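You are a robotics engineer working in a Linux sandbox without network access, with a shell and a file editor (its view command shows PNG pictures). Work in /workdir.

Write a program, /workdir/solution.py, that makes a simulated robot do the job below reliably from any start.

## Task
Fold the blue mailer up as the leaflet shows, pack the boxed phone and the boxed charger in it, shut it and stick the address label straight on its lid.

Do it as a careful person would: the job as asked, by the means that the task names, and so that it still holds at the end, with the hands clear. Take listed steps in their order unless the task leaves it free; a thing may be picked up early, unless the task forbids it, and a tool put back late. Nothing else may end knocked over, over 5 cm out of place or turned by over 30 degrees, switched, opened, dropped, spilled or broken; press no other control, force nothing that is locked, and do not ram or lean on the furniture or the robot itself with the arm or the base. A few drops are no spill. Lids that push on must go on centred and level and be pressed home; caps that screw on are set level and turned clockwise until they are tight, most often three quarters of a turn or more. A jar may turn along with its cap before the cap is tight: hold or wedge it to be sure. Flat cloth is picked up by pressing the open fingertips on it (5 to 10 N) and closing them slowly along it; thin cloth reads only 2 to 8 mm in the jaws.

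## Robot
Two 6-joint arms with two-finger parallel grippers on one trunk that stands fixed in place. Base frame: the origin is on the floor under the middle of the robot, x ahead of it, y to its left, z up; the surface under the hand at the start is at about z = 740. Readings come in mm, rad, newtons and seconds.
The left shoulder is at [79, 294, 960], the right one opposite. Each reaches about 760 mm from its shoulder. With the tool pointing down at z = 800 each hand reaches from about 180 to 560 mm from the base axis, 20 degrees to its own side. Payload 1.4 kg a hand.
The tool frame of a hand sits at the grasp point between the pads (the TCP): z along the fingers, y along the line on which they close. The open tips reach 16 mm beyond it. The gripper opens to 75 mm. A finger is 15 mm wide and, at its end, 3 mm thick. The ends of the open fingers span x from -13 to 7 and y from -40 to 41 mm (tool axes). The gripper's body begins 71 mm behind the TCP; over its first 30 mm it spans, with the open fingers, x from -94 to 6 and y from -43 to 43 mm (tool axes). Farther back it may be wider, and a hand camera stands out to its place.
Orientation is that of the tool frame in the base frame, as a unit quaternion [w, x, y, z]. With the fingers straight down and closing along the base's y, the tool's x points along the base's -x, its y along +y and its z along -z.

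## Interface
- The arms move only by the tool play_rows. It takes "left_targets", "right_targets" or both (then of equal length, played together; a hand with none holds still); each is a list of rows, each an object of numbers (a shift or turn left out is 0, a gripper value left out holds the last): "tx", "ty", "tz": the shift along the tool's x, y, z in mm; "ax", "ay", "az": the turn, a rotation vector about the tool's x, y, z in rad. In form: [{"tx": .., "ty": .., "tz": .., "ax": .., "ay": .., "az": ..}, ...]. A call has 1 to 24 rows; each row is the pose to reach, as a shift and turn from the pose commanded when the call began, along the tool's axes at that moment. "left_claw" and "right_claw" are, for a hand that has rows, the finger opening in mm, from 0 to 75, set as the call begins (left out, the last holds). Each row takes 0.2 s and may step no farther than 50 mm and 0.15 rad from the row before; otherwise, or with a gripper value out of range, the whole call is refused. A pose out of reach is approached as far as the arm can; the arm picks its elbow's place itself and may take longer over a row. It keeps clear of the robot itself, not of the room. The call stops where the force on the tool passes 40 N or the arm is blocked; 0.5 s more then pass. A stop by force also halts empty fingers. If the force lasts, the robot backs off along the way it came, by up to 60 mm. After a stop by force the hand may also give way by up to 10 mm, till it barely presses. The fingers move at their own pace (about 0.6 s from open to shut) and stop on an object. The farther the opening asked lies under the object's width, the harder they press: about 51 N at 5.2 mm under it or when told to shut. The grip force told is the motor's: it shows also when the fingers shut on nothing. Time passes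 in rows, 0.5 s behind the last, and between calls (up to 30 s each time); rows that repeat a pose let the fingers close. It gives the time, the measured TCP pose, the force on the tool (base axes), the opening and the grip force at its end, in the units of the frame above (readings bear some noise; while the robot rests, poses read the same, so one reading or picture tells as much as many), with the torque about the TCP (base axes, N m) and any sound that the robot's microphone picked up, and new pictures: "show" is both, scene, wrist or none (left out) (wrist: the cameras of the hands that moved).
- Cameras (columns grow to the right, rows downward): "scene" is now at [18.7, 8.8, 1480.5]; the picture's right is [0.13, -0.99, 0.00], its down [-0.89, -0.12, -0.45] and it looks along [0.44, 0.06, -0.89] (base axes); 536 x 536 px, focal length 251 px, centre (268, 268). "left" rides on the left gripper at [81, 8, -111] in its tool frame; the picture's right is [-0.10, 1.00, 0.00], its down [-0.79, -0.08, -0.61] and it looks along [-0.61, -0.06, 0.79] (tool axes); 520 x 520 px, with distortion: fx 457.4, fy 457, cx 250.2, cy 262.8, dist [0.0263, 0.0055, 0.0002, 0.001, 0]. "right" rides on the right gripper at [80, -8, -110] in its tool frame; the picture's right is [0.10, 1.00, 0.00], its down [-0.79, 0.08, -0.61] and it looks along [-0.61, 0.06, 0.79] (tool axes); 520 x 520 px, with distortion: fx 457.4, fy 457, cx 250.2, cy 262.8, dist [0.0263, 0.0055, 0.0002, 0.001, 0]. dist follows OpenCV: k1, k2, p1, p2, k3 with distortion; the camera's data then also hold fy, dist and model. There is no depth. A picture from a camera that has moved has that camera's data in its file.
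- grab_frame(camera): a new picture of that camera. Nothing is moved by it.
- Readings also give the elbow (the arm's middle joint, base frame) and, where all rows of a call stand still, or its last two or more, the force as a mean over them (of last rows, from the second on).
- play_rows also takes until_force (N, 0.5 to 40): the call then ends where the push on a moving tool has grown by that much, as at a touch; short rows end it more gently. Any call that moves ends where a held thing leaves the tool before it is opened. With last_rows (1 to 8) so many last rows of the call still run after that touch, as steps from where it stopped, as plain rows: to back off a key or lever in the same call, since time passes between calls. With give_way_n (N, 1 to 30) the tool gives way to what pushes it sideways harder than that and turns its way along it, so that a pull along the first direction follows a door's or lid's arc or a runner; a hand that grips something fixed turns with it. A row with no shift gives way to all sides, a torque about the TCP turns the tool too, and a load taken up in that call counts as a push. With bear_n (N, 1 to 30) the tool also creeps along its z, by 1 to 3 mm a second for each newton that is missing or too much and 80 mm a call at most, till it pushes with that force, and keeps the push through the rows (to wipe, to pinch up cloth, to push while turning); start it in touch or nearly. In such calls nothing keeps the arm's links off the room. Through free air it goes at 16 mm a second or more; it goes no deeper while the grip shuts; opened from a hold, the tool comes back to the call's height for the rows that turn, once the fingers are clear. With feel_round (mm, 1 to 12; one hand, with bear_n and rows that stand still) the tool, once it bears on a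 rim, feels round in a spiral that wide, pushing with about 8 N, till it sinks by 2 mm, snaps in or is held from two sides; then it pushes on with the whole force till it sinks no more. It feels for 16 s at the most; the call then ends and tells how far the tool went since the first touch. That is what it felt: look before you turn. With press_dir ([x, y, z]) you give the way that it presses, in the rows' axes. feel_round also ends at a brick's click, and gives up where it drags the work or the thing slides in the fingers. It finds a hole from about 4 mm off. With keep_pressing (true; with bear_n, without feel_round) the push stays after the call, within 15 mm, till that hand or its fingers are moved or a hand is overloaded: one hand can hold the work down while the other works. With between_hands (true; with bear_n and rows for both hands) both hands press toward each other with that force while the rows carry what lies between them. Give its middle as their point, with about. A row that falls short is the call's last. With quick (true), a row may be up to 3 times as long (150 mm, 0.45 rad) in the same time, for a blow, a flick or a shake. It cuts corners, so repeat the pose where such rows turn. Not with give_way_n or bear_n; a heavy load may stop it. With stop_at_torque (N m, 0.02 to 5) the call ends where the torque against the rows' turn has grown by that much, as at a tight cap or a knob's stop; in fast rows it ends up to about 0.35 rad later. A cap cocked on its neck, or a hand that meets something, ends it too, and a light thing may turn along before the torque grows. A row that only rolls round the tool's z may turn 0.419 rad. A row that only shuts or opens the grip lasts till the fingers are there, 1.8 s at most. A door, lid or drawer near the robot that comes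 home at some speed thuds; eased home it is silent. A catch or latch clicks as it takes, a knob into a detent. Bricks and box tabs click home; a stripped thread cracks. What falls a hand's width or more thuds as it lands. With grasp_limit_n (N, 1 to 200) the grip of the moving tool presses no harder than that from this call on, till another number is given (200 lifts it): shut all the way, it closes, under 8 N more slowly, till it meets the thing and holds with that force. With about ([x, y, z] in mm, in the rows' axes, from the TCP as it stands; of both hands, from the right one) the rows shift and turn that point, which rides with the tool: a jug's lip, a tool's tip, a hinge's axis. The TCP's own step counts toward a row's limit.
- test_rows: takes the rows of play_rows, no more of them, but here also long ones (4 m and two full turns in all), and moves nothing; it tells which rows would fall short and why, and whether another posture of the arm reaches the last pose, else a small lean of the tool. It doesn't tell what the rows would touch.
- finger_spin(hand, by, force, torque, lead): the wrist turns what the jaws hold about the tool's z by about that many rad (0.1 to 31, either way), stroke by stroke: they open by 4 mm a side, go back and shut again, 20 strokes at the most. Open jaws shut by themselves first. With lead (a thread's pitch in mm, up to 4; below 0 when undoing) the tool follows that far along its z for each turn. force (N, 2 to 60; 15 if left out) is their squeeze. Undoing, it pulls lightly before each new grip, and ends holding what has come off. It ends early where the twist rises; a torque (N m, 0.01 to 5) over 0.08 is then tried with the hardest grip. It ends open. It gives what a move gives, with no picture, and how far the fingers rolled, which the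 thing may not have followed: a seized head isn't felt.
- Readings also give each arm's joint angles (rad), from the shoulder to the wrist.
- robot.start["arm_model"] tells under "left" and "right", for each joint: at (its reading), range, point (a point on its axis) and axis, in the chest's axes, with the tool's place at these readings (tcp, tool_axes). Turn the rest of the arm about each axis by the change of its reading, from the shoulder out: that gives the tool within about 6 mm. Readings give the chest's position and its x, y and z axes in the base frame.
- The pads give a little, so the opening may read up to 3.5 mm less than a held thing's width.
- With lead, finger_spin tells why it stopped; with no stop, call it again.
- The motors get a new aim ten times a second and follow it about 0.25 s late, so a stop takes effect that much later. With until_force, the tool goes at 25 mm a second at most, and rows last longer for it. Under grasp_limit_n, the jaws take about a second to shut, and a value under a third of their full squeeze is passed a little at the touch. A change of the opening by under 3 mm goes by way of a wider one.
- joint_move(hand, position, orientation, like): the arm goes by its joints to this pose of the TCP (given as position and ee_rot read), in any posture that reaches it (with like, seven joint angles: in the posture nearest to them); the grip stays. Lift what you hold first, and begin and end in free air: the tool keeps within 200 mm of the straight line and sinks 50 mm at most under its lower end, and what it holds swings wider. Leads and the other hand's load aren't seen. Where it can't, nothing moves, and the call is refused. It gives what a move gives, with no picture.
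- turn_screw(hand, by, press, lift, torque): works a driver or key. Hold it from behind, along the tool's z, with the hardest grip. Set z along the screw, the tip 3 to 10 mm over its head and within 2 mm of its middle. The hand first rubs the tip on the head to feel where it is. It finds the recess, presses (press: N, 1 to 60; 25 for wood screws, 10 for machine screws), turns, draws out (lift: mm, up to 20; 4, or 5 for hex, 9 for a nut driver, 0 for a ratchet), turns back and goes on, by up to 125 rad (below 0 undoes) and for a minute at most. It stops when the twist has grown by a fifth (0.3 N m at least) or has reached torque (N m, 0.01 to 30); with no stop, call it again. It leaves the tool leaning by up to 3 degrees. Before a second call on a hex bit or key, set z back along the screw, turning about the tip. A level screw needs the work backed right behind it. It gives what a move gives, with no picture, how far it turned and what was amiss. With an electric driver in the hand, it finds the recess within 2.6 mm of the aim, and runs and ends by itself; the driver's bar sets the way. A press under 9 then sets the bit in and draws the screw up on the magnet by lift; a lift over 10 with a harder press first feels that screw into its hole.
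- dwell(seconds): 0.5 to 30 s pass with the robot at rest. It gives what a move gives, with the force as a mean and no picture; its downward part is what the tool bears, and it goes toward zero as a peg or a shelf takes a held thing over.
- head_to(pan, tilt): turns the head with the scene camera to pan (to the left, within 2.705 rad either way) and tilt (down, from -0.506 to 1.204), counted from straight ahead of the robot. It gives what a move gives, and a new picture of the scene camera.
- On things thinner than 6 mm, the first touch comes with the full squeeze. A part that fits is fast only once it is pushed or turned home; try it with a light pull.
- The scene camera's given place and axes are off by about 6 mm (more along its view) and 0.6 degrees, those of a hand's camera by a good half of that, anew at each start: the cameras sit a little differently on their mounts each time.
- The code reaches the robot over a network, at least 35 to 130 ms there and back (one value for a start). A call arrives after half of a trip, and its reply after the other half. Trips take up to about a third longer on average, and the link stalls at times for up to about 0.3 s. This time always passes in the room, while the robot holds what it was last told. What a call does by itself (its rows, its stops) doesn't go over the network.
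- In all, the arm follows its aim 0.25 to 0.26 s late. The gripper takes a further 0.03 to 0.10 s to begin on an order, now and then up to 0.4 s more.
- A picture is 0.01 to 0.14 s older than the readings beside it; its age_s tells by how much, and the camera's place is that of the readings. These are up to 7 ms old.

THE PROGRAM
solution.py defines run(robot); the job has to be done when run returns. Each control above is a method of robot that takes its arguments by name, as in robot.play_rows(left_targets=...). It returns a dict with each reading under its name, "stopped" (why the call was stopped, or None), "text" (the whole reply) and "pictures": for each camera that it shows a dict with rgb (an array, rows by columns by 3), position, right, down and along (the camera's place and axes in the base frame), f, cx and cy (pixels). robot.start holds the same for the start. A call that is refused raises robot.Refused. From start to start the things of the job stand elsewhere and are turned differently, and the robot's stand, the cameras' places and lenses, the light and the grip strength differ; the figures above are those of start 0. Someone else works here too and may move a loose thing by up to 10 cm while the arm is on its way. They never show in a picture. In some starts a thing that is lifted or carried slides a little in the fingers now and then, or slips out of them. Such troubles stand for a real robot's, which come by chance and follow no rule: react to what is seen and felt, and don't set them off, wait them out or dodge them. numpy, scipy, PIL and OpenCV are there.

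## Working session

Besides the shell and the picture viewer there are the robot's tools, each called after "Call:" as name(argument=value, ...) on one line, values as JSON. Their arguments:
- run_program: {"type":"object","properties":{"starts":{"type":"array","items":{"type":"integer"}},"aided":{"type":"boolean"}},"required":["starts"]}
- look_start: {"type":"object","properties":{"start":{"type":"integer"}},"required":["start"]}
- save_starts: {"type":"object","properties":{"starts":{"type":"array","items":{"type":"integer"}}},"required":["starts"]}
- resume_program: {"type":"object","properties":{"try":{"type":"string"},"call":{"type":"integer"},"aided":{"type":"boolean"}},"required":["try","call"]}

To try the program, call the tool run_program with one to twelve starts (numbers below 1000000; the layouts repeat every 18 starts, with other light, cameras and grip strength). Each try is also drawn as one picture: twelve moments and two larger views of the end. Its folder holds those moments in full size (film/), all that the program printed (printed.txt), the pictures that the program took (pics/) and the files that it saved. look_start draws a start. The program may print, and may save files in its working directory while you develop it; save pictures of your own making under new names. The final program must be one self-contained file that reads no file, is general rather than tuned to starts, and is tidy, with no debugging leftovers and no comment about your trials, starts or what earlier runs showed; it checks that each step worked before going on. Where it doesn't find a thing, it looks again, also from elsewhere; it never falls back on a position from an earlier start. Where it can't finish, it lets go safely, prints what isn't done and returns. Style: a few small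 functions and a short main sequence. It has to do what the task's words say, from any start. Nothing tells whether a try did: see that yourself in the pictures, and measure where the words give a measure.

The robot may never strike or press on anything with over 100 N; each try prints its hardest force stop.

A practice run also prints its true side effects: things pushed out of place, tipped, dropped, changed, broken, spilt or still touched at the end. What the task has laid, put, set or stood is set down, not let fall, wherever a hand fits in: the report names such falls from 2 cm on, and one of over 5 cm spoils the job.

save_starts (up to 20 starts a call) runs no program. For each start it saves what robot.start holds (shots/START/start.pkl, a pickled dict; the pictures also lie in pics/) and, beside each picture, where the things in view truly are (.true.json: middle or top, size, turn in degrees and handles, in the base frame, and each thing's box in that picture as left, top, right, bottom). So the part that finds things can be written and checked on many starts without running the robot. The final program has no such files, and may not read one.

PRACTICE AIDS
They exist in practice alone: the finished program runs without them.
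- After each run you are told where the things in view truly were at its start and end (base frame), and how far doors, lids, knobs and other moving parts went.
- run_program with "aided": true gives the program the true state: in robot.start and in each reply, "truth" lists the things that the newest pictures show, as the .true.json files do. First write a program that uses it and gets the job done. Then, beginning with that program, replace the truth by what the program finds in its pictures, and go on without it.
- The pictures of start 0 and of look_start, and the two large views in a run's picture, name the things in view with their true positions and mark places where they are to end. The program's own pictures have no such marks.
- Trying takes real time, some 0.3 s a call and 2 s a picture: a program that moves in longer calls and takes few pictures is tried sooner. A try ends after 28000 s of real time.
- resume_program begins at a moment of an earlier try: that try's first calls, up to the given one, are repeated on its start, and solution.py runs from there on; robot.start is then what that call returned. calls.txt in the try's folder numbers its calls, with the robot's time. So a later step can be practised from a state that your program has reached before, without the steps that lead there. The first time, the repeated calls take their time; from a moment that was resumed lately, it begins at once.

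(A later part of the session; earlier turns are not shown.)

```bash
cd /workdir/dev; cat kin.py ctl.py
```

```text
import numpy as np
from scipy.spatial.transform import Rotation as Rot

SIDE = {'left': 1, 'right': -1}
Q_MIN = np.array([-2.583, -1.535, 0.035, -1.535, 0.035, -2.059])
Q_MAX = np.array([3.019, 2.059, 3.054, 1.535, 3.106, 2.059])
FLANGE = np.array([[0., 0, 1], [0, 1, 0], [-1, 0, 0]])
DOWN = np.diag([-1., 1, -1])


def rx(a):
    c, s = np.cos(a), np.sin(a)
    return np.array([[1, 0, 0], [0, c, -s], [0, s, c]])


def ry(a):
    c, s = np.cos(a), np.sin(a)
    return np.array([[c, 0, s], [0, 1, 0], [-s, 0, c]])


def rz(a):
    c, s = np.cos(a), np.sin(a)
    return np.array([[c, -s, 0], [s, c, 0], [0, 0, 1]])


def frame(R=np.eye(3), p=(0, 0, 0)):
    T = np.eye(4)
    T[:3, :3], T[:3, 3] = R, p
    return T


def inv(T):
    return frame(T[:3, :3].T, -T[:3, :3].T @ T[:3, 3])


def apply(T, p):
    return np.asarray(p, float) @ T[:3, :3].T + T[:3, 3]


def twist(v):
    return frame(Rot.from_rotvec(v[3:]).as_matrix(), v[:3])


def untwist(T):
    return np.r_[T[:3, 3], Rot.from_matrix(T[:3, :3]).as_rotvec()]


def chain(hand, q):
    """Joint points, joint axes and the tool frame at joint angles q."""
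    s = SIDE[hand]
    p0 = np.array([60., 300 * s, 960])
    R0 = rz(-s * q[0])
    p1 = p0 + R0 @ [20, 0, 0]
    p2 = p1 + R0 @ ry(q[1]) @ [0, 0, 264]
    p3 = p2 + R0 @ ry(q[1] + q[2] - np.pi / 2) @ [245, 0, 60]
    R3 = R0 @ ry(q[1] + q[2] + q[3] - np.pi / 2)
    p4 = p3 + R3 @ [74, 0, 0]
    R4 = R3 @ rz(s * (q[4] - np.pi / 2))
    R5 = R4 @ rx(-s * q[5])
    axes = np.array([[0, 0, -s], R0[:, 1], R0[:, 1], R0[:, 1], s * R3[:, 2], -s * R4[:, 0]])
    return np.array([p0, p1, p2, p3, p4, p4]), axes, frame(R5 @ FLANGE, p4 + R5 @ [166.3, 0, -44])


def fk(hand, q):
    return chain(hand, q)[2]


def jacobian(hand, q):
    points, axes, T = chain(hand, q)
    return np.vstack([np.cross(axes, T[:3, 3] - points).T, axes.T])


def ik(hand, T):
    """Joint angles for a tool frame, or None where the arm is too short."""
    s = SIDE[hand]
    w = apply(T, [-44, 0, -166.3]) - [60, 300 * s, 960]
    turn = np.arctan2(w[1], w[0])
    M = rz(-turn) @ T[:3, :3] @ FLANGE.T
    yaw, pitch = np.arcsin(M[1, 0]), np.arctan2(-M[2, 0], M[0, 0])
    if pitch < -np.pi / 2:
        pitch += 2 * np.pi
    N = rz(-yaw) @ ry(-pitch) @ M
    u, v = np.hypot(w[0], w[1]) - 20 - 74 * np.cos(pitch), w[2] + 74 * np.sin(pitch)
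    fore, d = np.hypot(245, 60), np.hypot(u, v)
    c = (d * d - 264 ** 2 - fore ** 2) / (2 * 264 * fore)
    if abs(c) > 1:
        return None
    bend = np.arccos(c)
    q1 = np.arctan2(u, v) - np.arctan2(fore * np.sin(bend), 264 + fore * c)
    q2 = bend + np.arctan2(60, 245)
    return np.array([-s * turn, q1, q2, pitch + np.pi / 2 - q1 - q2, np.pi / 2 + s * yaw, -s * np.arctan2(N[2, 1], N[1, 1])])


def margin(hand, T):
    """How far (rad) the nearest joint is from its limit at this tool frame; below 0 if out of reach."""
    q = ik(hand, T)
    return -1. if q is None else min((q - Q_MIN).min(), (Q_MAX - q).min(), q[2] - 0.4)


def blend(A, B, t):
    turn = Rot.from_matrix(A[:3, :3].T @ B[:3, :3]).as_rotvec()
    return frame(A[:3, :3] @ Rot.from_rotvec(turn * t).as_matrix(), A[:3, 3] + t * (B[:3, 3] - A[:3, 3]))


def gap(A, B):
    d = untwist(inv(A) @ B)
    return np.linalg.norm(d[:3]), np.linalg.norm(d[3:])
from kin import *

STIFF = np.array([80, 80, 80, 10, 10, 10]) * 1e3       # N mm / rad
DRAG = np.array([6, 16, 11, 7, 3, 8]) * 1e-3           # joint friction as a lag, rad
HOME_Q = np.array([.4, .6, 1.5, 1., 1.57, 0])
# joint zeros, flex under gravity, gain errors, backlash, arm mount, camera mount
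ARM_SPREAD = np.r_[.015, .02, .02, .03, .03, .05, 0, 2e-3, 4e-3, .015, .01, .01, np.full(6, .01), np.full(6, 2e-3),
                   1, 1, 1, .01, .015, .005, 4, 4, 4, .005, .005, .005]


def sag(hand, q):
    """Torque (N m) of the arm's own weight about each joint."""
    points, axes, T = chain(hand, q)
    spots = [(points[1] + points[2]) / 2, (points[2] + points[3]) / 2, (points[3] + points[4]) / 2, apply(T, [-35, 0, -115])]
    out = np.zeros(6)
    for spot, mass, n in zip(spots, (1.4, 1., .5, .9), (2, 3, 4, 6)):
        arm = spot - points[:n]
        out[:n] += mass * 9.81e-3 * (axes[:n, 1] * arm[:, 0] - axes[:n, 0] * arm[:, 1])
    return out


def true_tool(hand, q, way, e):
    """Where the tool is at motor angles q, by the error model e."""
    base = frame(p=[60, 300 * SIDE[hand], 960])
    bent = q + e[:6] + e[6:12] * sag(hand, q) + e[12:18] * (q - HOME_Q) + e[18:24] * way
    return base @ twist(e[24:30]) @ inv(base) @ fk(hand, bent)


def read_tool(reply, hand):
    return frame(Rot.from_quat(np.array(reply[hand + '_ee_rot'])[[1, 2, 3, 0]]).as_matrix(), reply[hand + '_position'])


class Arm:
    def __init__(self, hand, reply):
        self.hand = hand
        self.err = np.zeros(len(ARM_SPREAD))
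        self.aim = read_tool(reply, hand)
        self.way = np.zeros(6)
        self.load = np.zeros(6)
        self.wrench = np.zeros(6)
        self.read(reply)
        self.goal_q = self.q
        self.goal = self.pose

    def read(self, reply):
        self.q = ik(self.hand, read_tool(reply, self.hand))
        self.width = reply[self.hand + '_width']

    @property
    def pose(self):
        return true_tool(self.hand, self.q, self.way, self.err)

    @property
    def lag(self):
        return ik(self.hand, self.aim) - self.q

    def motors(self, T):
        q = ik(self.hand, T)
        for _ in range(3):
            q = q + ik(self.hand, T) - ik(self.hand, true_tool(self.hand, q, self.way, self.err))
        return q

    def push(self):
        """Force (N) that the fingertips exert, from how far the joints lag."""
        J = jacobian(self.hand, self.q)
        arm = self.pose[:3, :3] @ [0, 0, 16]
        J = J[:3] + np.cross(J[3:].T, arm).T
        w = 1 / (STIFF * DRAG)
        return np.linalg.lstsq(J.T * w[:, None], STIFF * (self.lag - .7 * DRAG * self.way) * w, rcond=None)[0]

    def command(self, T, force):
        q = self.motors(T)
        self.way = np.clip(self.way + (q - self.goal_q) / 1.5e-3, -1, 1)
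        J = jacobian(self.hand, q)
        torque = J.T @ np.r_[force[:3], np.cross(T[:3, :3] @ [0, 0, 16], force[:3]) + (force[3:] if len(force) > 3 else 0)]
        self.goal, self.goal_q, self.wrench = T, q, force
        shift, turn = gap(fk(self.hand, q), fk(self.hand, q + torque / STIFF))
        give = torque / STIFF / max(1, shift / 92, turn / .3)
        return fk(self.hand, np.clip(q + DRAG * self.way + give, Q_MIN + .02, Q_MAX - .02))

    def mend(self):
        """The aim that takes out what the joints still miss of their goal."""
        miss = self.goal_q - self.q
        back = (miss * self.way < 0) & (np.abs(miss) > 2e-3)
        step = miss * np.where((miss * self.way > 0) | back, 1, 0) + np.where(back, -1.6 * DRAG * self.way, 0)
        self.way = np.where(back, -self.way, self.way)
        return fk(self.hand, ik(self.hand, self.aim) + np.clip(step, -.04, .04))


def lean(yaw, to=0., tilt=0.):
    """Fingers down with the camera looking toward yaw, then tilted to point toward `to` (degrees)."""
    yaw, to, tilt = np.radians([yaw, to, tilt])
    return rz(to) @ ry(-tilt) @ rz(yaw - to) @ DOWN


def at(point, R, finger=0.):
    """The tool frame that puts the fingertips, or the tip `finger` mm along y, on a point."""
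    return frame(R, np.asarray(point, float) - R @ [0, finger, 16])


class Rig:
    def __init__(self, robot):
        self.robot = robot
        self.reply = robot.start
        self.arms = {hand: Arm(hand, robot.start) for hand in SIDE}

    def play(self, aims, **options):
        rows = {hand + '_targets': [dict(zip(('tx', 'ty', 'tz', 'ax', 'ay', 'az'), map(float, untwist(inv(self.arms[hand].aim) @ T))))
                                    for T in path] for hand, path in aims.items()}
        self.reply = self.robot.play_rows(**rows, **options)
        for hand, path in aims.items():
            self.arms[hand].aim = path[-1]
        for arm in self.arms.values():
            arm.read(self.reply)
        if 'out of reach' in self.reply['text']:
            raise RuntimeError('out of reach')
        if 'now the measured' in self.reply['text']:
            for hand, arm in self.arms.items():
                arm.aim, arm.goal, arm.goal_q, arm.wrench = read_tool(self.reply, hand), arm.pose, arm.q, np.zeros(6)

    def move(self, paths, step=25., claw=None, settle=0, hold=0, show='none', **options):
        """Take the hands through their lists of (true tool frame, wrench), side by side."""
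        paths = {hand: [(self.arms[hand].goal, self.arms[hand].wrench)] + path for hand, path in paths.items()}
        aims = {hand: [] for hand in paths}
        last = {hand: self.arms[hand].aim for hand in paths}
        for k in range(max(map(len, paths.values())) - 1):
            legs = {hand: (path[min(k, len(path) - 1)], path[min(k + 1, len(path) - 1)]) for hand, path in paths.items()}
            n = int(np.ceil(max(1, *(max(gap(A, B)[0] / step, gap(A, B)[1] / min(.11, step / 100), np.linalg.norm((g - f)[:3]) / 7)
                                     for (A, f), (B, g) in legs.values()))))
            for t in np.arange(1, n + 1) / n:
                new = {hand: self.arms[hand].command(blend(A, B, t), f + (g - f) * t) for hand, ((A, f), (B, g)) in legs.items()}
                m = int(np.ceil(max(1, *(max(d / 45, a / .14) for d, a in (gap(last[hand], new[hand]) for hand in new)))))
                for hand in new:
                    aims[hand] += [blend(last[hand], new[hand], (i + 1) / m) for i in range(m)]
                last = new
        for hand in aims:
            aims[hand] += [last[hand]] * hold
        count = len(next(iter(aims.values())))
        claws = {hand + '_claw': float(width) for hand, width in (claw or {}).items()}
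        for k in range(0, count, 24):
            self.play({hand: path[k:k + 24] for hand, path in aims.items()}, show=show if k + 24 >= count and not settle else 'none', **claws, **options)
            claws = {}
        for k in range(settle):
            self.play({hand: [self.arms[hand].mend()] for hand in paths}, show=show if k == settle - 1 else 'none')
```

```bash
cd /workdir/dev; cat exp.py
```

```text
import pickle, cv2, os
from ctl import *
from box import *
import geo
np.set_printoptions(precision=1,suppress=True,linewidth=220)
AB={'front wall':'F','back wall':'B','lid':'Lid','tuck flap':'Tk','left front ear':'lfe','right front ear':'rfe','left back ear':'lbe','right back ear':'rbe','left outer wall':'lo','left wall top':'lt','left inner wall':'li','right outer wall':'ro','right wall top':'rt','right inner wall':'ri','left lid wing':'lw','right lid wing':'rw'}
KEY={'front wall':'front','back wall':'back','lid':'lid','tuck flap':'tuck',**{f'{h} {a}':(b,s) for h,s in SIDE.items() for a,b in (('front ear','front ear'),('back ear','back ear'),('outer wall','outer'),('wall top','top'),('inner wall','inner'),('lid wing','wing'))}}
FINE=[]; QUIET=[]
class Spy:
    def __init__(s,robot,n=0): s.r=robot; s.n=n; s.start=robot.start; s.Refused=robot.Refused; s.pics=[]; s.last=robot.start; s.tag=''; s.rec=[]
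    def __getattr__(s,name):
        def f(**kw):
            r=getattr(s.r,name)(**kw); s.n+=1
            extra=[l for l in r['text'].split('\n') if not l.startswith(('left_','right_','chest','head','clock','taken','stops so')) and 'joints allow' not in l]
            if extra: print('   !',s.n,extra)
            for c,p in (r.get('pictures') or {}).items():
                s.pics.append((s.n,c,s.tag,p))
            s.last=r
            return r
        return f
def truth(r): return {t['name']:t for t in r.get('truth',[])}
def angles(r):
    T=truth(r); o=' '.join(f"{a}={T['blue mailer '+n]['now']:.{int(a in FINE)}f}" for n,a in AB.items() if 'blue mailer '+n in T and a not in QUIET and abs(T['blue mailer '+n]['now'])>1.5)
    if 'blue mailer' in T: m=T['blue mailer']; o=f"M{[int(v) for v in m['centre']]} {m['yaw']+90:.0f} t{m['tilt']:.0f} "+o
    return o
class X(Rig):
    def play(s,aims,**o):
        q0={h:a.q for h,a in s.arms.items()}; a0={h:ik(h,a.aim) for h,a in s.arms.items()}
        Rig.play(s,aims,**o)
        with open('servo.pkl','ab') as f:
            for h in aims:
                a=s.arms[h]; pickle.dump(dict(h=h,n=s.robot.n,q0=q0[h],path=[a0[h]]+[ik(h,T) for T in aims[h]],q=a.q,way=a.way,wrench=a.wrench,goal=a.goal_q,F=s.reply[h+'_contact_force'],tq=s.reply[h+'_ft_torque']),f)
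    def setup(s,start):
        E,s.M=pickle.load(open('/workdir/dev/cal.pkl','rb'))[start]
        for h,a in s.arms.items(): a.err=E[h]; a.goal=a.pose
    def rep(s,tag,hands=('left','right')):
        o=f'{s.robot.n:3d} {tag:10s}'
        for h in hands:
            a=s.arms[h]; p=apply(inv(s.M)@a.pose,[0,0,16]); g=apply(inv(s.M)@a.goal,[0,0,16])
            o+=f' {h[0]} {p} e{p-g} f{s.M[:3,:3].T@a.push()} w{a.width:.0f} r{np.linalg.norm(s.reply[h+"_contact_force"]):.0f}'
        print(o,'|',angles(s.robot.last),s.check())
    def check(s):
        A=s.known(); L,R=[s.arms[h] for h in SIDE]; d=geo.dist(geo.parts('left',L.pose,L.width),geo.parts('right',R.pose,R.width))[0]
        o=[f'{d[1]}~{d[2]}:{d[0]:.0f}'] if d[0]<20 else []
        return ' '.join(o+[t for h in SIDE for t in geo.touching(h,s.arms[h].pose,s.arms[h].width,s.M,A)])
    def known(s):
        s.A=getattr(s,'A',{})
        for n,t in truth(s.robot.last).items():
            if 'now' in t and n[12:] in KEY: s.A[KEY[n[12:]]]=t['now']
        return s.A
    def go(s,left=None,right=None,fl=None,fr=None,cl=None,cr=None,tag=None,**kw):
        """poses: T, (T,f) or lists of these, in the mailer frame; fl/fr ramp over plain T's"""
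        P={}
        for h,T,f in (('left',left,fl),('right',right,fr)):
            if T is None: continue
            T=T if isinstance(T,list) else [T]; six=lambda f:np.resize(np.r_[(np.array(f,float).reshape(-1,3)@s.M[:3,:3].T).ravel(),0,0,0],6)
            f0=s.arms[h].wrench; f1=six(f if f is not None else [0,0,0])
            P[h]=[(s.M@t[0],six(t[1])) if isinstance(t,tuple) else (s.M@t,f1) for i,t in enumerate(T)]
            m=min(margin(h,t[0]) for t in P[h])
            if m<.05: print('MARGIN',tag,h,m)
        s.robot.tag=tag or ''
        s.move(P,claw={h:c for h,c in (('left',cl),('right',cr)) if c is not None},**kw)
        if tag: s.rep(tag,list(P))
    def two(s,sd,a=None,b=None,ca=None,cb=None,**kw):
        """a: poses of the hand on side sd, written as for the left; b: the other hand"""
        if sd>0: s.go(left=a,right=b,cl=ca,cr=cb,**kw)
        else: s.go(right=mirror(a),left=mirror(b),cr=ca,cl=cb,**kw)
    def snap(s,*cams,tag=''):
        s.robot.tag=tag
        for c in cams:
            r=s.robot.grab_frame(camera=c); print('    snap',s.robot.n,c,tag,angles(r))
    def keep(s,name):
        rob=s.robot; s.robot=None; s.n=rob.n; rep=s.reply; s.reply=None
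        pickle.dump(s,open(f'state_{name}.pkl','wb')); s.robot=rob; s.reply=rep; print('KEEP',name,rob.n)
    @staticmethod
    def load(robot,path):
        s=pickle.load(open('/workdir/runs/'+path,'rb')); s.robot=Spy(robot,s.n); s.reply=robot.start; return s
    def sheet(s,cols=4,size=390):
        ims=[]
        for n,c,tag,p in s.robot.pics:
            im=p['rgb'][:,:,::-1]
            if c=='scene':
                from vis0 import project,cam_frame
                u=project(p,cam_frame(p),s.M[:3,3]+[20,0,30]).astype(int); im=im[max(0,u[1]-90):u[1]+90,max(0,u[0]-90):u[0]+90]
            else: im=im[::-1,::-1]
            im=cv2.resize((255*(im/255.)**.7).astype(np.uint8),(size,size),interpolation=cv2.INTER_CUBIC if c=='scene' else cv2.INTER_AREA)
            cv2.putText(im,f'{n} {c} {tag}',(4,18),0,.6,(0,255,255),2); ims.append(im)
        while len(ims)%cols: ims.append(ims[0]*0)
        for k in range(0,len(ims),cols*3):
            part=ims[k:k+cols*3]
            cv2.imwrite(f'/workdir/v/s{k//(cols*3)}.png',np.vstack([np.hstack(part[i:i+cols]) for i in range(0,len(part),cols)]))

import sys
sys.stdout=open('log.txt','w',buffering=1)
def tip(x,h): return apply(inv(x.M)@x.arms[h].pose,[0,0,16])
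def frc(x,h): return x.M[:3,:3].T@x.arms[h].push()
def one(x,h,T,f=None,c=None,**kw): x.go(**{h:T,'f'+h[0]:f,'c'+h[0]:c},**kw)
def catch(x,h,edge,inward,R,N=4):
    """tip on the table, against the edge; returns the tip's place"""
    edge,inward=np.array(edge,float),np.array(inward,float); Z=np.array([0,0,1.])
    one(x,h,at(edge-10*inward+10*Z,R),step=15,settle=1)
    one(x,h,at(edge-9*inward+1*Z,R),[0,0,-1.5],step=3,tag='down')
    z0=tip(x,h)[2]
    one(x,h,at(edge-2*inward+z0*Z,R),2*inward-1*Z,step=3,tag='in')
    one(x,h,at(edge-2*inward+z0*Z,R),N*inward-2.*Z,step=3,tag='in')
    return tip(x,h)
def arc(hinge,out,a,r,off=0.):
    """point at angle a (deg) round a hinge, r along the panel, off on its outer side"""
    a=np.radians(a); out=np.array(out,float); Z=np.array([0,0,1.])
    return np.array(hinge,float)+r*(np.cos(a)*out+np.sin(a)*Z)+off*(np.sin(a)*out-np.cos(a)*Z)

def wr(*pairs):
    """wrench about the tip centre from (offset, force) pairs"""
    return np.r_[sum(np.array(f,float) for o,f in pairs),sum(np.cross(o,f) for o,f in pairs)]
Z=np.array([0,0,1.])
def unit(a): return np.array([np.cos(np.radians(a)),np.sin(np.radians(a)),0])
def turn(axis,a): return Rot.from_rotvec(np.array(axis,float)*np.radians(a)).as_matrix()
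def side(R,d):
    """+1 if the +y finger lies toward d"""
    return np.sign(R[:,1]@d)
def pin(x,h,p,R,f=(0,0,-17),c=0,finger=0,high=60):
    p=np.array(p,float)
    one(x,h,at(p+high*Z,R,finger),c=c)
    one(x,h,at(p+8*Z,R,finger),step=15,settle=1)
    one(x,h,at(p-2*Z,R,finger),step=4)
    one(x,h,at(p,R,finger),f,tag='pin')
def unpin(x,h,*path,**kw):
    g=inv(x.M)@x.arms[h].goal
    one(x,h,g); one(x,h,[frame(p=12*Z)@g,*path],**kw)
def pry(x,h,edge,out,yaw,top=32,N=17,L=8,sq=20):
    out=np.array(out,float); axis=np.cross(out,Z); p=np.array(edge,float)-70.5*out+3*Z
    R=lambda a:turn(axis,a)@lean(yaw); sg=side(R(0),-out)
    def F(a,l):
        j=R(a)[:,1]*sg*34
        return wr((j,[0,0,-N-l]),(-j,turn(axis,a)@[0,0,l]))
    pin(x,h,p,R(-3.5),F(0,-6),75,sg*37.5)
    one(x,h,at(p,R(-3.5),sg*34),F(0,-6),0,grasp_limit_n=sq,hold=6,tag='close')
    w=x.arms[h].width; p[:2]=apply(inv(x.M)@x.arms[h].pose,[0,sg*w/2,16])[:2]
    one(x,h,[at(p,R(a),sg*w/2) for a in (3,12)],F(12,L),step=6,tag='crack')
    w=x.arms[h].width; p[:2]=apply(inv(x.M)@x.arms[h].pose,[0,sg*w/2,16])[:2]
    one(x,h,at(p,R(top),sg*w/2),F(top,L*.8),step=6,tag='pried')
    one(x,h,at(p,R(top),sg*w/2),None,75)
    one(x,h,[at(p+12*Z+6*out,R(top),sg*37),at(p+70*Z,R(10),sg*37)],tag='off',grasp_limit_n=200)
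def tilt(yaw,ax,ay): return rx(np.radians(-ay))@ry(np.radians(ax))@lean(yaw)
def locate(x):
    """update the mailer frame from truth (rounded to 1 mm / 1 deg; the yaw from the hinge points)"""
    r=x.robot.grab_frame(camera='scene'); T=truth(r); x.known(); m=T['blue mailer']
    P,Q=[(0,0)],[m['centre'][:2]]
    for n,p in (('front wall',(-51.6,0)),('back wall',(51.6,0)),('left outer wall',(0,93.2)),('right outer wall',(0,-93.2))):
        if 'blue mailer '+n in T: P.append(p); Q.append(T['blue mailer '+n]['pivot'][:2])
    P,Q=np.array(P,float),np.array(Q,float); a=np.radians(m['yaw']+90)
    H=(P-P.mean(0)).T@(Q-Q.mean(0))
    if len(P)>3: a=np.arctan2(H[0,1]-H[1,0],H[0,0]+H[1,1])
    x.M=frame(rz(a),[*(Q.mean(0)-rz(a)[:2,:2]@P.mean(0)),740]); print('    located',x.robot.n,x.M[:2,3],round(np.degrees(a),1),angles(r))
def park(x,*hands):
    for h in hands:
        g=inv(x.M)@x.arms[h].goal; up=frame(p=max(0,110-g[2,3])*Z)@g
        one(x,h,[up,inv(x.M)@at([330,x.M[1,3]+SIDE[h]*270,890],lean(0,0,10))],step=40)
def drag(x,h,to,yaw=0):
    R=lean(90*-SIDE[h]); pin(x,h,[-10,0,3],R,(0,0,-16),75); M=frame(rz(np.radians(yaw)),[*to,740]); D=inv(x.M)@M
    f=D[:3,3]/(np.linalg.norm(D[:3,3])+3)*5.5
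    one(x,h,D@at([-10,0,3],R),f+[0,0,-16],step=8,tag='drag'); unpin(x,h)

FLIP=np.diag([1.,-1,1,1])
def mirror(w):
    if w is None: return None
    if isinstance(w,list): return [mirror(t) for t in w]
    if isinstance(w,tuple): return (FLIP@w[0]@FLIP,np.resize(np.r_[w[1],0,0,0],6)*[1,-1,1,-1,1,-1])
    return FLIP@w@FLIP
HAND={1:'left',-1:'right'}
def here(x,sd,other=False):
    """the goal of the hand on side sd (or of the other), in the left convention"""
    g=inv(x.M)@x.arms[HAND[-sd if other else sd]].goal
    return g if sd>0 else mirror(g)
def up(T,z): return frame(p=z*Z)@T
def pin2(x,sd,p,R,N=18,high=70,other=True,c=0):
    p=np.array(p,float); k='b' if other else 'a'; go=lambda w,**kw:x.two(sd,**{k:w},**kw)
    g=here(x,sd,other)
    go([up(g,max(0,high+30-g[2,3])),at(p+high*Z,R)],**{'c'+k:c},step=35)
    go(at(p+8*Z,R),step=15,settle=1)
    go([(at(p-1*Z,R),[0,0,0]),(at(p,R),[0,0,-N])],step=4,tag='pin')
def pry2(x,sd,edge,out,yaw,span=59,gape=75,top=32,N=19,O=7,L=8,sq=20,st=0,show='none'):
    out=np.array(out,float); axis=np.cross(out,Z); p=np.array(edge,float)-(gape-4.5)*out+3*Z; h=HAND[sd]
    go=lambda w,c=None,**kw:x.two(sd,w,ca=c,show=show if kw.get('tag') else 'none',**kw)
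    R=lambda a:turn(axis,a)@lean(yaw)@ry(np.radians(st)); sg=side(R(0),-out)
    def F(a,l,n=N):
        j=R(a)[:,1]*sg*(span/2+2)
        return wr((j,[0,0,-n-l]),(-j,turn(axis,a)@[0,0,l]))
    def inner():
        T=inv(x.M)@x.arms[h].pose; T=T if sd>0 else mirror(T); w=x.arms[h].width
        return np.r_[apply(T,[0,sg*w/2,16])[:2],3],sg*w/2
    g=here(x,sd); T=at(p,R(-3.5),sg*gape/2)
    go([up(g,max(0,100-g[2,3])),up(T,60)],gape,step=35)
    go(up(T,7),step=15,settle=1)
    go([(up(T,-2),[0,0,0]),(T,F(0,-O))],step=4)
    go((at(np.array(edge)-span*out+3*Z,R(-3.5),sg*span/2),F(0,-O)),span-16,grasp_limit_n=sq,hold=7,tag='close')
    p,f=inner()
    go([(at(p,R(1),f),F(0,1,N-2)),(at(p,R(14),f),F(14,L,N-4))],step=4,tag='crack')
    p,f=inner()
    if x.arms[h].width<span-10:
        go(at(p,R(14),f),gape,hold=1); go([at(p+5*Z,R(24),sg*35),at(p+70*Z,R(0),sg*37)]); return False
    go((at(p,R(top),f),F(top,L*.8,N-6)),step=6,tag='pried')
    go(at(p,R(top),f),75)
    go([at(p+12*Z+6*out,R(top),sg*37),at(p+70*Z,R(min(top,20)),sg*37)],tag='off',grasp_limit_n=200)
    return True
```

```bash
cd /workdir/dev; cat st.py
```

```text
from exp import *
X_=np.array([1.,0,0]); Y_=np.array([0,1.,0]); O3=np.zeros(3)
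class H:
    """one hand, seen in the left convention for side sd; other=True: the far hand"""
    def __init__(s,x,sd,other=False): s.x,s.sd,s.other=x,sd,other; s.name=HAND[-sd if other else sd]
    @property
    def arm(s): return s.x.arms[s.name]
    def conv(s,T): T=inv(s.x.M)@T; return T if s.sd>0 else mirror(T)
    @property
    def pose(s): return s.conv(s.arm.pose)
    @property
    def goal(s): return s.conv(s.arm.goal)
    @property
    def tip(s): return apply(s.pose,[0,0,16])
    def go(s,w,c=None,**kw):
        s.x.two(s.sd,**({'b':w,'cb':c} if s.other else {'a':w,'ca':c}),**kw)
    def over(s,T,c=None,high=70,z=100):
        g=s.goal; s.go([up(g,max(0,z-g[2,3])),up(T,high)],c,step=35)
    def land(s,T,F,tol=1.5,tries=3,tag='land'):
        F=np.array(F,float); off=O3
        s.go(up(T,25),step=20); 
        for k in range(tries):
            A=frame(p=off)@T
            s.go(up(A,5),step=7,settle=1)
            s.go([(up(A,-1),F*0),(up(A,-1),F*.15),(up(A,-1),F*.15),(A,F*.4),(A,F)],step=3)
            e=(s.tip-apply(T,[0,0,16]))*[1,1,0]
            if np.linalg.norm(e)<tol or k==tries-1: break
            print('    land miss',e); s.go([A,up(A,12)],step=6)
        s.x.rep(tag,[s.name])
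    def lift(s,*path,**kw): g=s.goal; s.go([g,up(g,12),*path],**kw)
    def park(s):
        g=s.goal; P=s.conv(at([330,s.x.M[1,3]+SIDE[s.name]*270,890],lean(0,0,10)))
        s.go([up(g,max(0,110-g[2,3])),P],step=40)
def pry3(h,edge,out,yaw,span=59,gape=75,top=32,N=19,O=7,L=8,sq=20,st=0):
    out=np.array(out,float); axis=np.cross(out,Z); p=np.array(edge,float)-(gape-4.5)*out+3*Z; go=h.go
    R=lambda a:turn(axis,a)@lean(yaw)@ry(np.radians(st)); sg=side(R(0),-out)
    def F(a,l,n=N):
        j=R(a)[:,1]*sg*(span/2+2)
        return wr((j,[0,0,-n-l]),(-j,turn(axis,a)@[0,0,l]))
    def inner():
        w=h.arm.width; return np.r_[apply(h.pose,[0,sg*w/2,16])[:2],3],sg*w/2
    T=at(p,R(-3.5),sg*gape/2)
    h.over(T,gape); h.land(T,F(0,-O),tol=2)
    go((at(np.array(edge)-span*out+3*Z,R(-3.5),sg*span/2),F(0,-O)),span-16,grasp_limit_n=sq,hold=7,tag='close')
    p,f=inner()
    go([(at(p,R(1),f),F(0,1,N-2)),(at(p,R(14),f),F(14,L,N-4))],step=4,tag='crack')
    p,f=inner()
    if h.arm.width<span-10:
        go(at(p,R(14),f),gape,hold=1); go([at(p+5*Z,R(24),sg*35),at(p+70*Z,R(0),sg*37)]); return False
    go((at(p,R(top),f),F(top,L*.8,N-6)),step=6,tag='pried')
    go(at(p+2*Z,R(top),f)); go([at(p+8*Z,R(top),sg*35),at(p+70*Z,R(min(top,20)),sg*35)],70,step=12,tag='off',grasp_limit_n=200)
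    return True
def table(keys,a,*rows): return [np.interp(a,keys,r) for r in rows]
BT=np.array([[12,178,54,20,0,-20,45,.1,0,.2],[28,178,46,20,0,-18,58,.8,0,.7],[45,178,44,15,0,-8,58,1,0,.5],[65,178,46,10,0,0,52,1,0,.2],[88,170,45,7,10,5,42,1,.5,0],
    [105,145,30,6,55,14,28,1,1,0],[120,90,20,5,70,18,20,1,1.5,0],[135,58,20,5,70,12,15,1,1.5,0],[150,50,20,4,70,5,10,1,1,0],[176,50,20,3,70,0,10,1,0,0]])
def BW(a,f=1.):
    r,y,off,yaw,ax,ay,g,along,fy=table(BT[:,0],a,*BT[:,1:].T)
    return (at(arc([51.6,y,1.5],X_,a,r,off),tilt(yaw,ax,ay)),f*(arc(O3,X_,a,-along,-400/r*g)-Y_*fy))
def back_sweep(x,sd):
    w,h=H(x,sd),H(x,sd,True)
    R=lambda a:tilt(90,0,-15)@rx(0) if a==0 else ry(np.radians(a))@tilt(90,0,-15); g=side(R(0),X_)*37.5; j=37*X_
    T=at([-99,0,3],R(-14),-g); h.over(T,75); h.go(up(T,25),settle=1); h.go([T,(T,wr((-j,[0,0,-7])))],step=5,tag='rock')
    out=at(arc([51.6,105,1.5],X_,12,180,28),tilt(0,-25,30))
    w.over(out,0); w.go(out,settle=1); w.go(BW(12,0),step=12,tag='under')
    T=at([-25,0,3],R(6),g); h.go([(at([-99,0,3],R(-4),-g),wr((-j,[0,0,-7]),(j,[0,0,-2]))),(T,wr((j,[0,0,-22])))],step=3,tag='pin'); locate(x)
    w.go([BW(a) for a in (28,45)],step=12,tag='B45')
    w.go([BW(a) for a in (65,88)],step=12,tag='B88',show='scene')
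    w.go([BW(65,.4),BW(45,0),BW(35,0)],step=15,tag='rest')
    T=at([0,-205,3],tilt(90,0,-30)); h.lift(frame(p=[-20,-20,50])@h.goal,frame(p=[-90,0,80])@T,up(T,70),step=30); locate(x); h.go(up(T,60),70); h.land(T,wr((12*X_,[0,0,-22])),tol=3); x.keep('stage2')
def beside(b):
    T=frame(p=[0,62,0])@BW(b)[0]; return T
def back_sweep2(x,sd,b0):
    w,h=H(x,sd),H(x,sd,True)
    A=beside(b0-6); w.over(frame(p=[-40,20,20])@A,0,high=70,z=130); w.go([up(A,40),A],step=20); w.go(BW(b0-6,0),step=15,tag='under')
    w.go([BW(a) for a in (45,65,88) if a>b0],step=12,tag='B88'); w.go([BW(105),BW(115)],step=12,tag='B115',show='scene')
    w.go([BW(120,.7),(BW(135)[0],[-1.5,0,-2.5])],step=7,tag='B135')
    for F in ([-3,0,-7],[-5,0,-14],[-5.5,0,-19]):
        w.go((at(w.tip,w.goal[:3,:3]),F),step=7,tag='press')
    x.snap('scene'); w.go(w.pose,tag='unload')
    w.go([BW(135,0),BW(120,0),BW(105,0),BW(88,0),frame(p=[25,0,0])@BW(88,0)[0],frame(p=[25,60,0])@BW(88,0)[0],at([30,170,190],tilt(-50,-15,25))],step=20,tag='back'); w.park()
    h.lift(up(h.goal,70)); h.park(); locate(x)
def carry(x,h,p,R,to,yaw=0,N=9,w=60):
    T=at(p,R); h.over(T,w); h.go(up(T,8),step=12,settle=1); h.go([up(T,-1),(T,[0,0,-N])],step=4)
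    D=h.conv(frame(rz(np.radians(yaw)),[*to,740])); d=apply(D,p)-p; f=d/(np.linalg.norm(d)+3)*.4*N-N*Z; G=D@T
    h.go([(blend(T,G,.1),f),(G,f)],step=10,tag='carry'); e=(apply(G,[0,0,16])-h.tip)*[1,1,0]
    h.go((frame(p=e)@G,f),step=4,tag='carry'); h.go([h.pose,up(h.pose,15)])
FT=np.array([[10,-115,20,3,-75,-28,10,5,-.5],[20,-112,20,13,-75,-28,10,5.3,1],[40,-101.5,22,32,-75,-30,14,4.6,.3],[60,-85,28,45,-65,-30,20,3.5,-.3],[75,-71,35,48,-50,-30,25,3,-.7],[90,-56,42,47,-35,-30,30,2.5,-1],[115,-35,52,45,-10,-30,36,2,-2],[135,-18,60,38,5,-28,38,1,-3]])
def FW(a,f=1.):
    x,y,z,yaw,ax,ay,fx,fz=table(FT[:,0],a,*FT[:,1:].T)
    return (at([x,y,z],tilt(yaw,ax,ay)),f*np.array([fx,0,fz]))
def front_sweep(x,sd):
    w,h=H(x,sd),H(x,sd,True)
    T=at([22,-14,3],tilt(100,-6,-24)); h.over(frame(p=[-40,0,0])@T,0); h.go([frame(p=[-25,0,25])@T,up(T,8)],step=12,settle=1); h.go([up(T,-1),(T,[0,0,-20])],step=4,tag='pin')
    A=frame(p=[-10,0,2])@FW(10)[0]; w.over(frame(p=[0,30,0])@A,0,high=50); w.go(A,step=15,settle=1)
    def both(A,**kw): x.two(sd,A,[(T,[-.7*a[1][0],0,-20]) for a in A],**kw)
    both([FW(10,.2),FW(10)],step=4,tag='F10'); both([FW(20)],step=3,tag='F20'); both([FW(40)],step=4,tag='F40')
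    both([FW(60)],step=5,tag='F60'); both([FW(75),FW(90)],step=7,tag='F90')
    both([FW(115),FW(135)],step=7,tag='F135')
    for F in ([3,0,-7],[5,0,-14],[5.5,0,-17]):
        w.go((at(w.tip,w.goal[:3,:3]),F),step=7,tag='press')
    w.go([w.pose,FW(115,0),FW(90,0),frame(p=[-25,0,0])@FW(90)[0]],step=12,tag='back'); w.park()
    h.lift(frame(p=[-15,-20,80])@T); h.park(); locate(x)

def back_ear_path(wall=86,top=158,z=13):
    P=[]
    for e in (-32,-15,10,35,60,85,110,130,145,top):
        a=np.radians(e); d=np.array([-np.sin(a),np.cos(a),0]); n=np.array([-np.cos(a),-np.sin(a),0])
        yaw,ax,ay=table([10,45,90,125,155],e,[10,5,15,38,35],[12,5,-15,-25,-31],[44,46,44,42,44]); f=np.interp(e,[-15,10,60,165],[0,1.5,1.5,1.2])
        P.append((at(np.array([52.5,90,z])+32*d-7*n,tilt(yaw,ax,ay)),f*n))
    return P
def back_ear(x,sd):
    w=H(x,sd); P=back_ear_path(); A=P[0][0]
    w.go([up(w.goal,max(0,70-w.goal[2,3])),frame(p=[-20,55,70])@A,frame(p=[0,35,12])@A],0,step=30); w.go(A,step=12,settle=1)
    w.go(P[1:6],step=8,tag='e85'); w.go(P[6:],step=6,tag='e158')
    G=P[-1][0]; w.go([G,frame(p=[-25,-3,8])@G,frame(p=[-45,20,40])@G,frame(p=[-45,70,80])@G],step=20,tag='off')
def front_ear_path(gape=62):
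    P=[]
    for a,b,ay,fx,fy in ((-82,124,25,0,0),(-60,126,25,1,0),(-38,122,25,1.5,-.5),(-25,112,28,1,-1.2),(-21,97,32,0,-1.5),(-22,80,32,0,-1.2),(-23,64,32,0,-.5)):
        R=tilt(-90,0,ay); P.append((at([a,b,23],R,side(R,X_)*gape/2),np.array([fx,fy,0])))
    return P
def front_ear(x,sd):
    w=H(x,sd); P=front_ear_path(); A=P[0][0]
    w.over(frame(p=[0,25,0])@A,62,high=65,z=90); w.go(A,step=15,settle=1)
    w.go(P[1:5],step=8,tag='e90'); w.go(P[5:],step=6,tag='e130')
    G=at([-50,64,23],tilt(-90,0,32)); w.go(G,0,step=4,hold=9,grasp_limit_n=25,tag='squeeze')
    G=frame(p=[14,0,0])@G; w.go(G,44,hold=2,grasp_limit_n=200); w.go([up(G,60),frame(p=[0,90,80])@G],step=20,tag='off',show='scene')
def hold(h,p=(0,-45,3),R=tilt(90,-3,-20),N=20,w=0):
    T=at(p,R); h.over(frame(p=[-15,0,0])@T,w,high=80); h.go(up(T,8),step=12,settle=1); h.go([up(T,-1),(T,[0,0,-N])],step=4,tag='pin')
def unhold(h): g=h.goal; h.lift(frame(p=[-12,-20,80])@g); h.park()
def nudge(x,sd):
    w=H(x,sd); R=tilt(-60,-20,25); P=lambda a,y,z:at([a,y,z],R)
    w.go([P(0,170,190),P(130,130,200),P(135,55,195)],0,step=30); w.go([P(46,55,190)],step=15,tag='nudge'); w.go([P(90,55,195),P(90,130,205),P(0,170,190)],step=25,tag='nudged',show='scene')

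def corner(p,R,f=0.): return at(np.array(p,float)-6*R[:,0],R,f)
def fork(x,w,a0,y=10,r0=10,t0=-3,st=30,sq=25,top=36):
    hinge=np.array([-51.6,y,1.5]); R=lambda t:turn(Y_,t)@tilt(-90,0,st); sg=side(R(0),X_); M=np.array([0,0,0,0,200.,0])
    inner=arc(hinge,-X_,a0,r0,-1.5); E=arc(hinge,-X_,a0,63,1.5); w0=inner[0]-E[0]+8
    T=corner(inner,R(t0),sg*w0/2); w.over(T,w0); w.go(up(T,8),step=12,settle=1); w.go([up(T,-1),(T,[0,0,-5])],step=4,tag='land')
    d=E[2]-2-(inner[2]+w0*np.sin(np.radians(t0)))
    def P(a):
        e=arc(hinge,-X_,a,63,1.5); t=t0*(90-a)/(90-a0); b=np.radians(a-t); gap=min(w0-8,(d*np.cos(b)+3)/np.sin(b))
        return (corner(e-turn(Y_,t)@Z*d,R(t),-sg*gap/2),M+[0,0,-5,0,0,0])
    w.go((P(a0)[0],[0,0,-6]),0,grasp_limit_n=sq,hold=5,tag='close')
    w.go([P(a) for a in (35,45)],step=5,tag='F45'); w.go([P(a) for a in (60,75,90)],step=6,tag='F90')
    r=63-d; Q=lambda t:(corner(arc(hinge,-X_,90+t,r),R(t)),M+[0,0,-6,0,0,0])
    w.go([Q(t) for t in (10,20,top)],0,grasp_limit_n=50,step=8,tag='turn')
    return r,R,sg
def overfold(x,w,r,R,sg,top=36):
    p=w.tip; w.go((at(p,R(top-8),-sg*12),[4,0,-4.5]),25,step=6,hold=2,tag='open')
    p=apply(w.pose,[0,-sg*12,16]); w.go((at(p,R(5),-sg*12),[4,0,-6]),step=8,tag='upright')
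    for F in ([5,0,-9],[6,0,-14],[6.5,0,-18]):
        w.go((at(w.tip,w.goal[:3,:3]),F),step=7,tag='press')
    g=w.pose; w.go([g,frame(p=[-14,0,14])@g,frame(p=[-38,0,24])@g,frame(p=[-62,0,28])@g,frame(p=[-58,0,90])@g],step=12,tag='back',grasp_limit_n=200)

HOLD=((-12,-40,4),tilt(0,-20,-10))
def pin_base(h,N=20):
    T=at(*HOLD); h.over(frame(p=[-28,0,0])@T,0,high=85); h.go(up(T,8),step=15,settle=1); h.go([up(T,-1),(T,[0,0,-N])],step=4,tag='pin')
def unpin_base(h): g=h.goal; h.lift(frame(p=[-28,-5,85])@g); h.park()
def lift_path(x0=-16):
    P=[]
    for a in (7,15,25,35,45,55,65,75,85,92):
        h,ax,rad,tan=table([7,45,65,92],a,[12,12,15,26],[-12,-25,-25,-25],[4,2.5,1,0],[.8,1.2,1.2,1.2])
        P.append((at(arc([x0,93.2,1.5],Y_,a,128.5)+[0,3.5,-h],tilt(0,ax,10)),arc(O3,Y_,a,-rad,-tan)))
    return P
def side_wall(x,sd,x0=-16):
    w=H(x,sd); P=lift_path(x0); A=frame(p=[0,8,0])@P[0][0]
    w.go([up(A,45)],0,step=25); w.go(A,step=12,settle=1)
    w.go([(P[0][0],P[0][1]*[1,1,0])],step=3,tag='edge')
    w.go(P[:5],step=10,tag='a45'); w.go(P[5:],step=12,tag='a90')
    Q=lambda y,z,ay,f,g=60:(at([x0,y,z],tilt(0,-25,ay),-g/2),[0,*f])
    w.go(Q(70,100,15,(-1.5,-.7)),60,step=8,hold=2,tag='open')
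    w.go([Q(58,88,15,(-1.5,-1.5)),Q(51,70,15,(-1,-2.3))],step=8,tag='flat')
    w.go([Q(50,50,10,(0,-2.3)),Q(52,32,5,(.5,-2))],step=8,tag='down')
    G=at([x0,90,28],tilt(0,-25,0)); w.go(G,0,step=3,hold=6,grasp_limit_n=30,tag='pinch',show='both')
    w.go(G,30,hold=2,grasp_limit_n=200,tag='loose'); w.go([frame(p=[-25,0,60])@G,frame(p=[-25,70,80])@G],step=20,tag='off',show='scene')

def back_ear_path():
    P=[]
    for e in (-32,-15,10,35,60,85,110,130,145,160):
        a=np.radians(e); d=np.array([-np.sin(a),np.cos(a),0]); n=np.array([-np.cos(a),-np.sin(a),0])
        yaw,ax,ay=table([10,45,90,125,155],e,[10,5,15,38,35],[12,5,-15,-25,-31],[44,46,44,42,44]); f=np.interp(e,[-15,10,60,165],[0,1.5,1.5,1.5])
        back,z=table([-15,10,60,110,160],e,[4,0,0,2,11],[15,15,18,22,22])
        P.append((at(np.array([52.5+back,90,z])+32*d-7*n,tilt(yaw,ax,ay)),f*n))
    return P
def nudge(x,sd):
    w=H(x,sd); R=tilt(0,0,15); P=lambda a,y,z=118:at([a,y,z],R)
    w.go([P(0,185),P(120,162),P(125,124)],0,step=30); w.go([(P(56,122),[-1.5,0,0])],step=12,tag='nudge'); w.go([P(70,124),P(70,175),P(20,200,100)],step=25,tag='nudged')
def chain_edge(a,h,ax,rad,tan,x0,ay=10):
    return (at(arc([x0,93.2,1.5],Y_,a,129.5)+[0,3.5,-h],tilt(0,ax,ay)),arc(O3,Y_,a,-rad,-tan))
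def crack_side(x,sd,x0=-20):
    w=H(x,sd); A=at([x0,235,0],tilt(0,0,5)); E=lambda a,rad,tan:chain_edge(a,1.5,0,rad,tan,x0,5)
    w.go([up(A,50)],0,step=30); w.go(up(A,6),step=12,settle=1)
    w.go([(up(A,-1),[0,0,-1.5]),(E(0,0,0)[0],[0,-2,-2]),(E(0,0,0)[0],[0,-6,-2])],step=3,tag='edge')
    w.go([E(3,6,.8),E(10,6,1.2),E(20,6,1.2)],step=5,tag='a20'); w.go([E(32,5,1.2),E(44,5,1.2)],step=8,tag='a44')
    w.go([E(32,2,.5),E(22,1,.3),E(12,0,0),frame(p=[0,16,0])@E(12,0,0)[0]],step=12,tag='rest')
def side_wall(x,sd,x0=-16):
    w=H(x,sd); P=[chain_edge(a,*table([7,45,65,92],a,[13,13,15,26],[-8,-25,-25,-25],[4,2.5,1,0],[.8,1.2,1.2,1.2]),x0) for a in (7,15,25,35,45,55,65,75,85,92)]
    w.go(frame(p=[0,10,0])@P[0][0],0,step=12,settle=1)
    w.go([(P[0][0],P[0][1]*[1,1,0])],step=3,tag='edge')
    w.go(P[:5],step=10,tag='a45'); w.go(P[5:],step=12,tag='a90')
    Q=lambda y,z,ay,f,g=60:(at([x0,y,z],tilt(0,-25,ay),-g/2),[0,*f])
    w.go(Q(70,100,15,(-1.5,-.7)),60,step=8,hold=2,tag='open')
    w.go([Q(58,88,15,(-1.5,-1.5)),Q(51,70,15,(-1,-2.3))],step=8,tag='flat')
    w.go([Q(50,50,10,(0,-2.3)),Q(52,32,5,(.5,-2))],step=8,tag='down')
    G=at([x0,90,28],tilt(0,-25,0))
    w.go(at([x0,84,30],tilt(0,-25,0)),24,step=4,hold=1,grasp_limit_n=200,tag='w24')
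def seat(x,sd,x0=-16):
    w=H(x,sd); G=lambda z:at([x0,90,z],tilt(0,-25,0))
    w.go(G(30),7.5,step=4,hold=3,tag='shut')
    for k in range(3):
        grip=x.reply[w.name+'_finger_force']; print('grip',grip,w.arm.width)
        w.go([(G(30),[0,0,-min(1.2*grip+2,29)]),(G(24),[0,0,-min(1.2*grip+2,29)])],step=3,hold=2,tag='drag'); ok='click' in x.reply['text']
        w.go(w.pose); ok|='click' in x.reply['text']
        if ok: break
        w.go(G(30),14,hold=2); w.go(G(30),0,hold=6,grasp_limit_n=18,tag='again')
    w.go(w.pose,22,hold=1,grasp_limit_n=200,tag='loose'); w.go([at([x0-20,90,78],tilt(0,-25,0))],step=25)
    T=at([-8,90,68],tilt(0,-22,0)); w.go(up(T,7),0,hold=1,settle=1); w.go([up(T,-1),(T,[0,0,-22])],step=3,tag='press'); w.lift(frame(p=[-25,70,50])@w.goal,tag='off')
```

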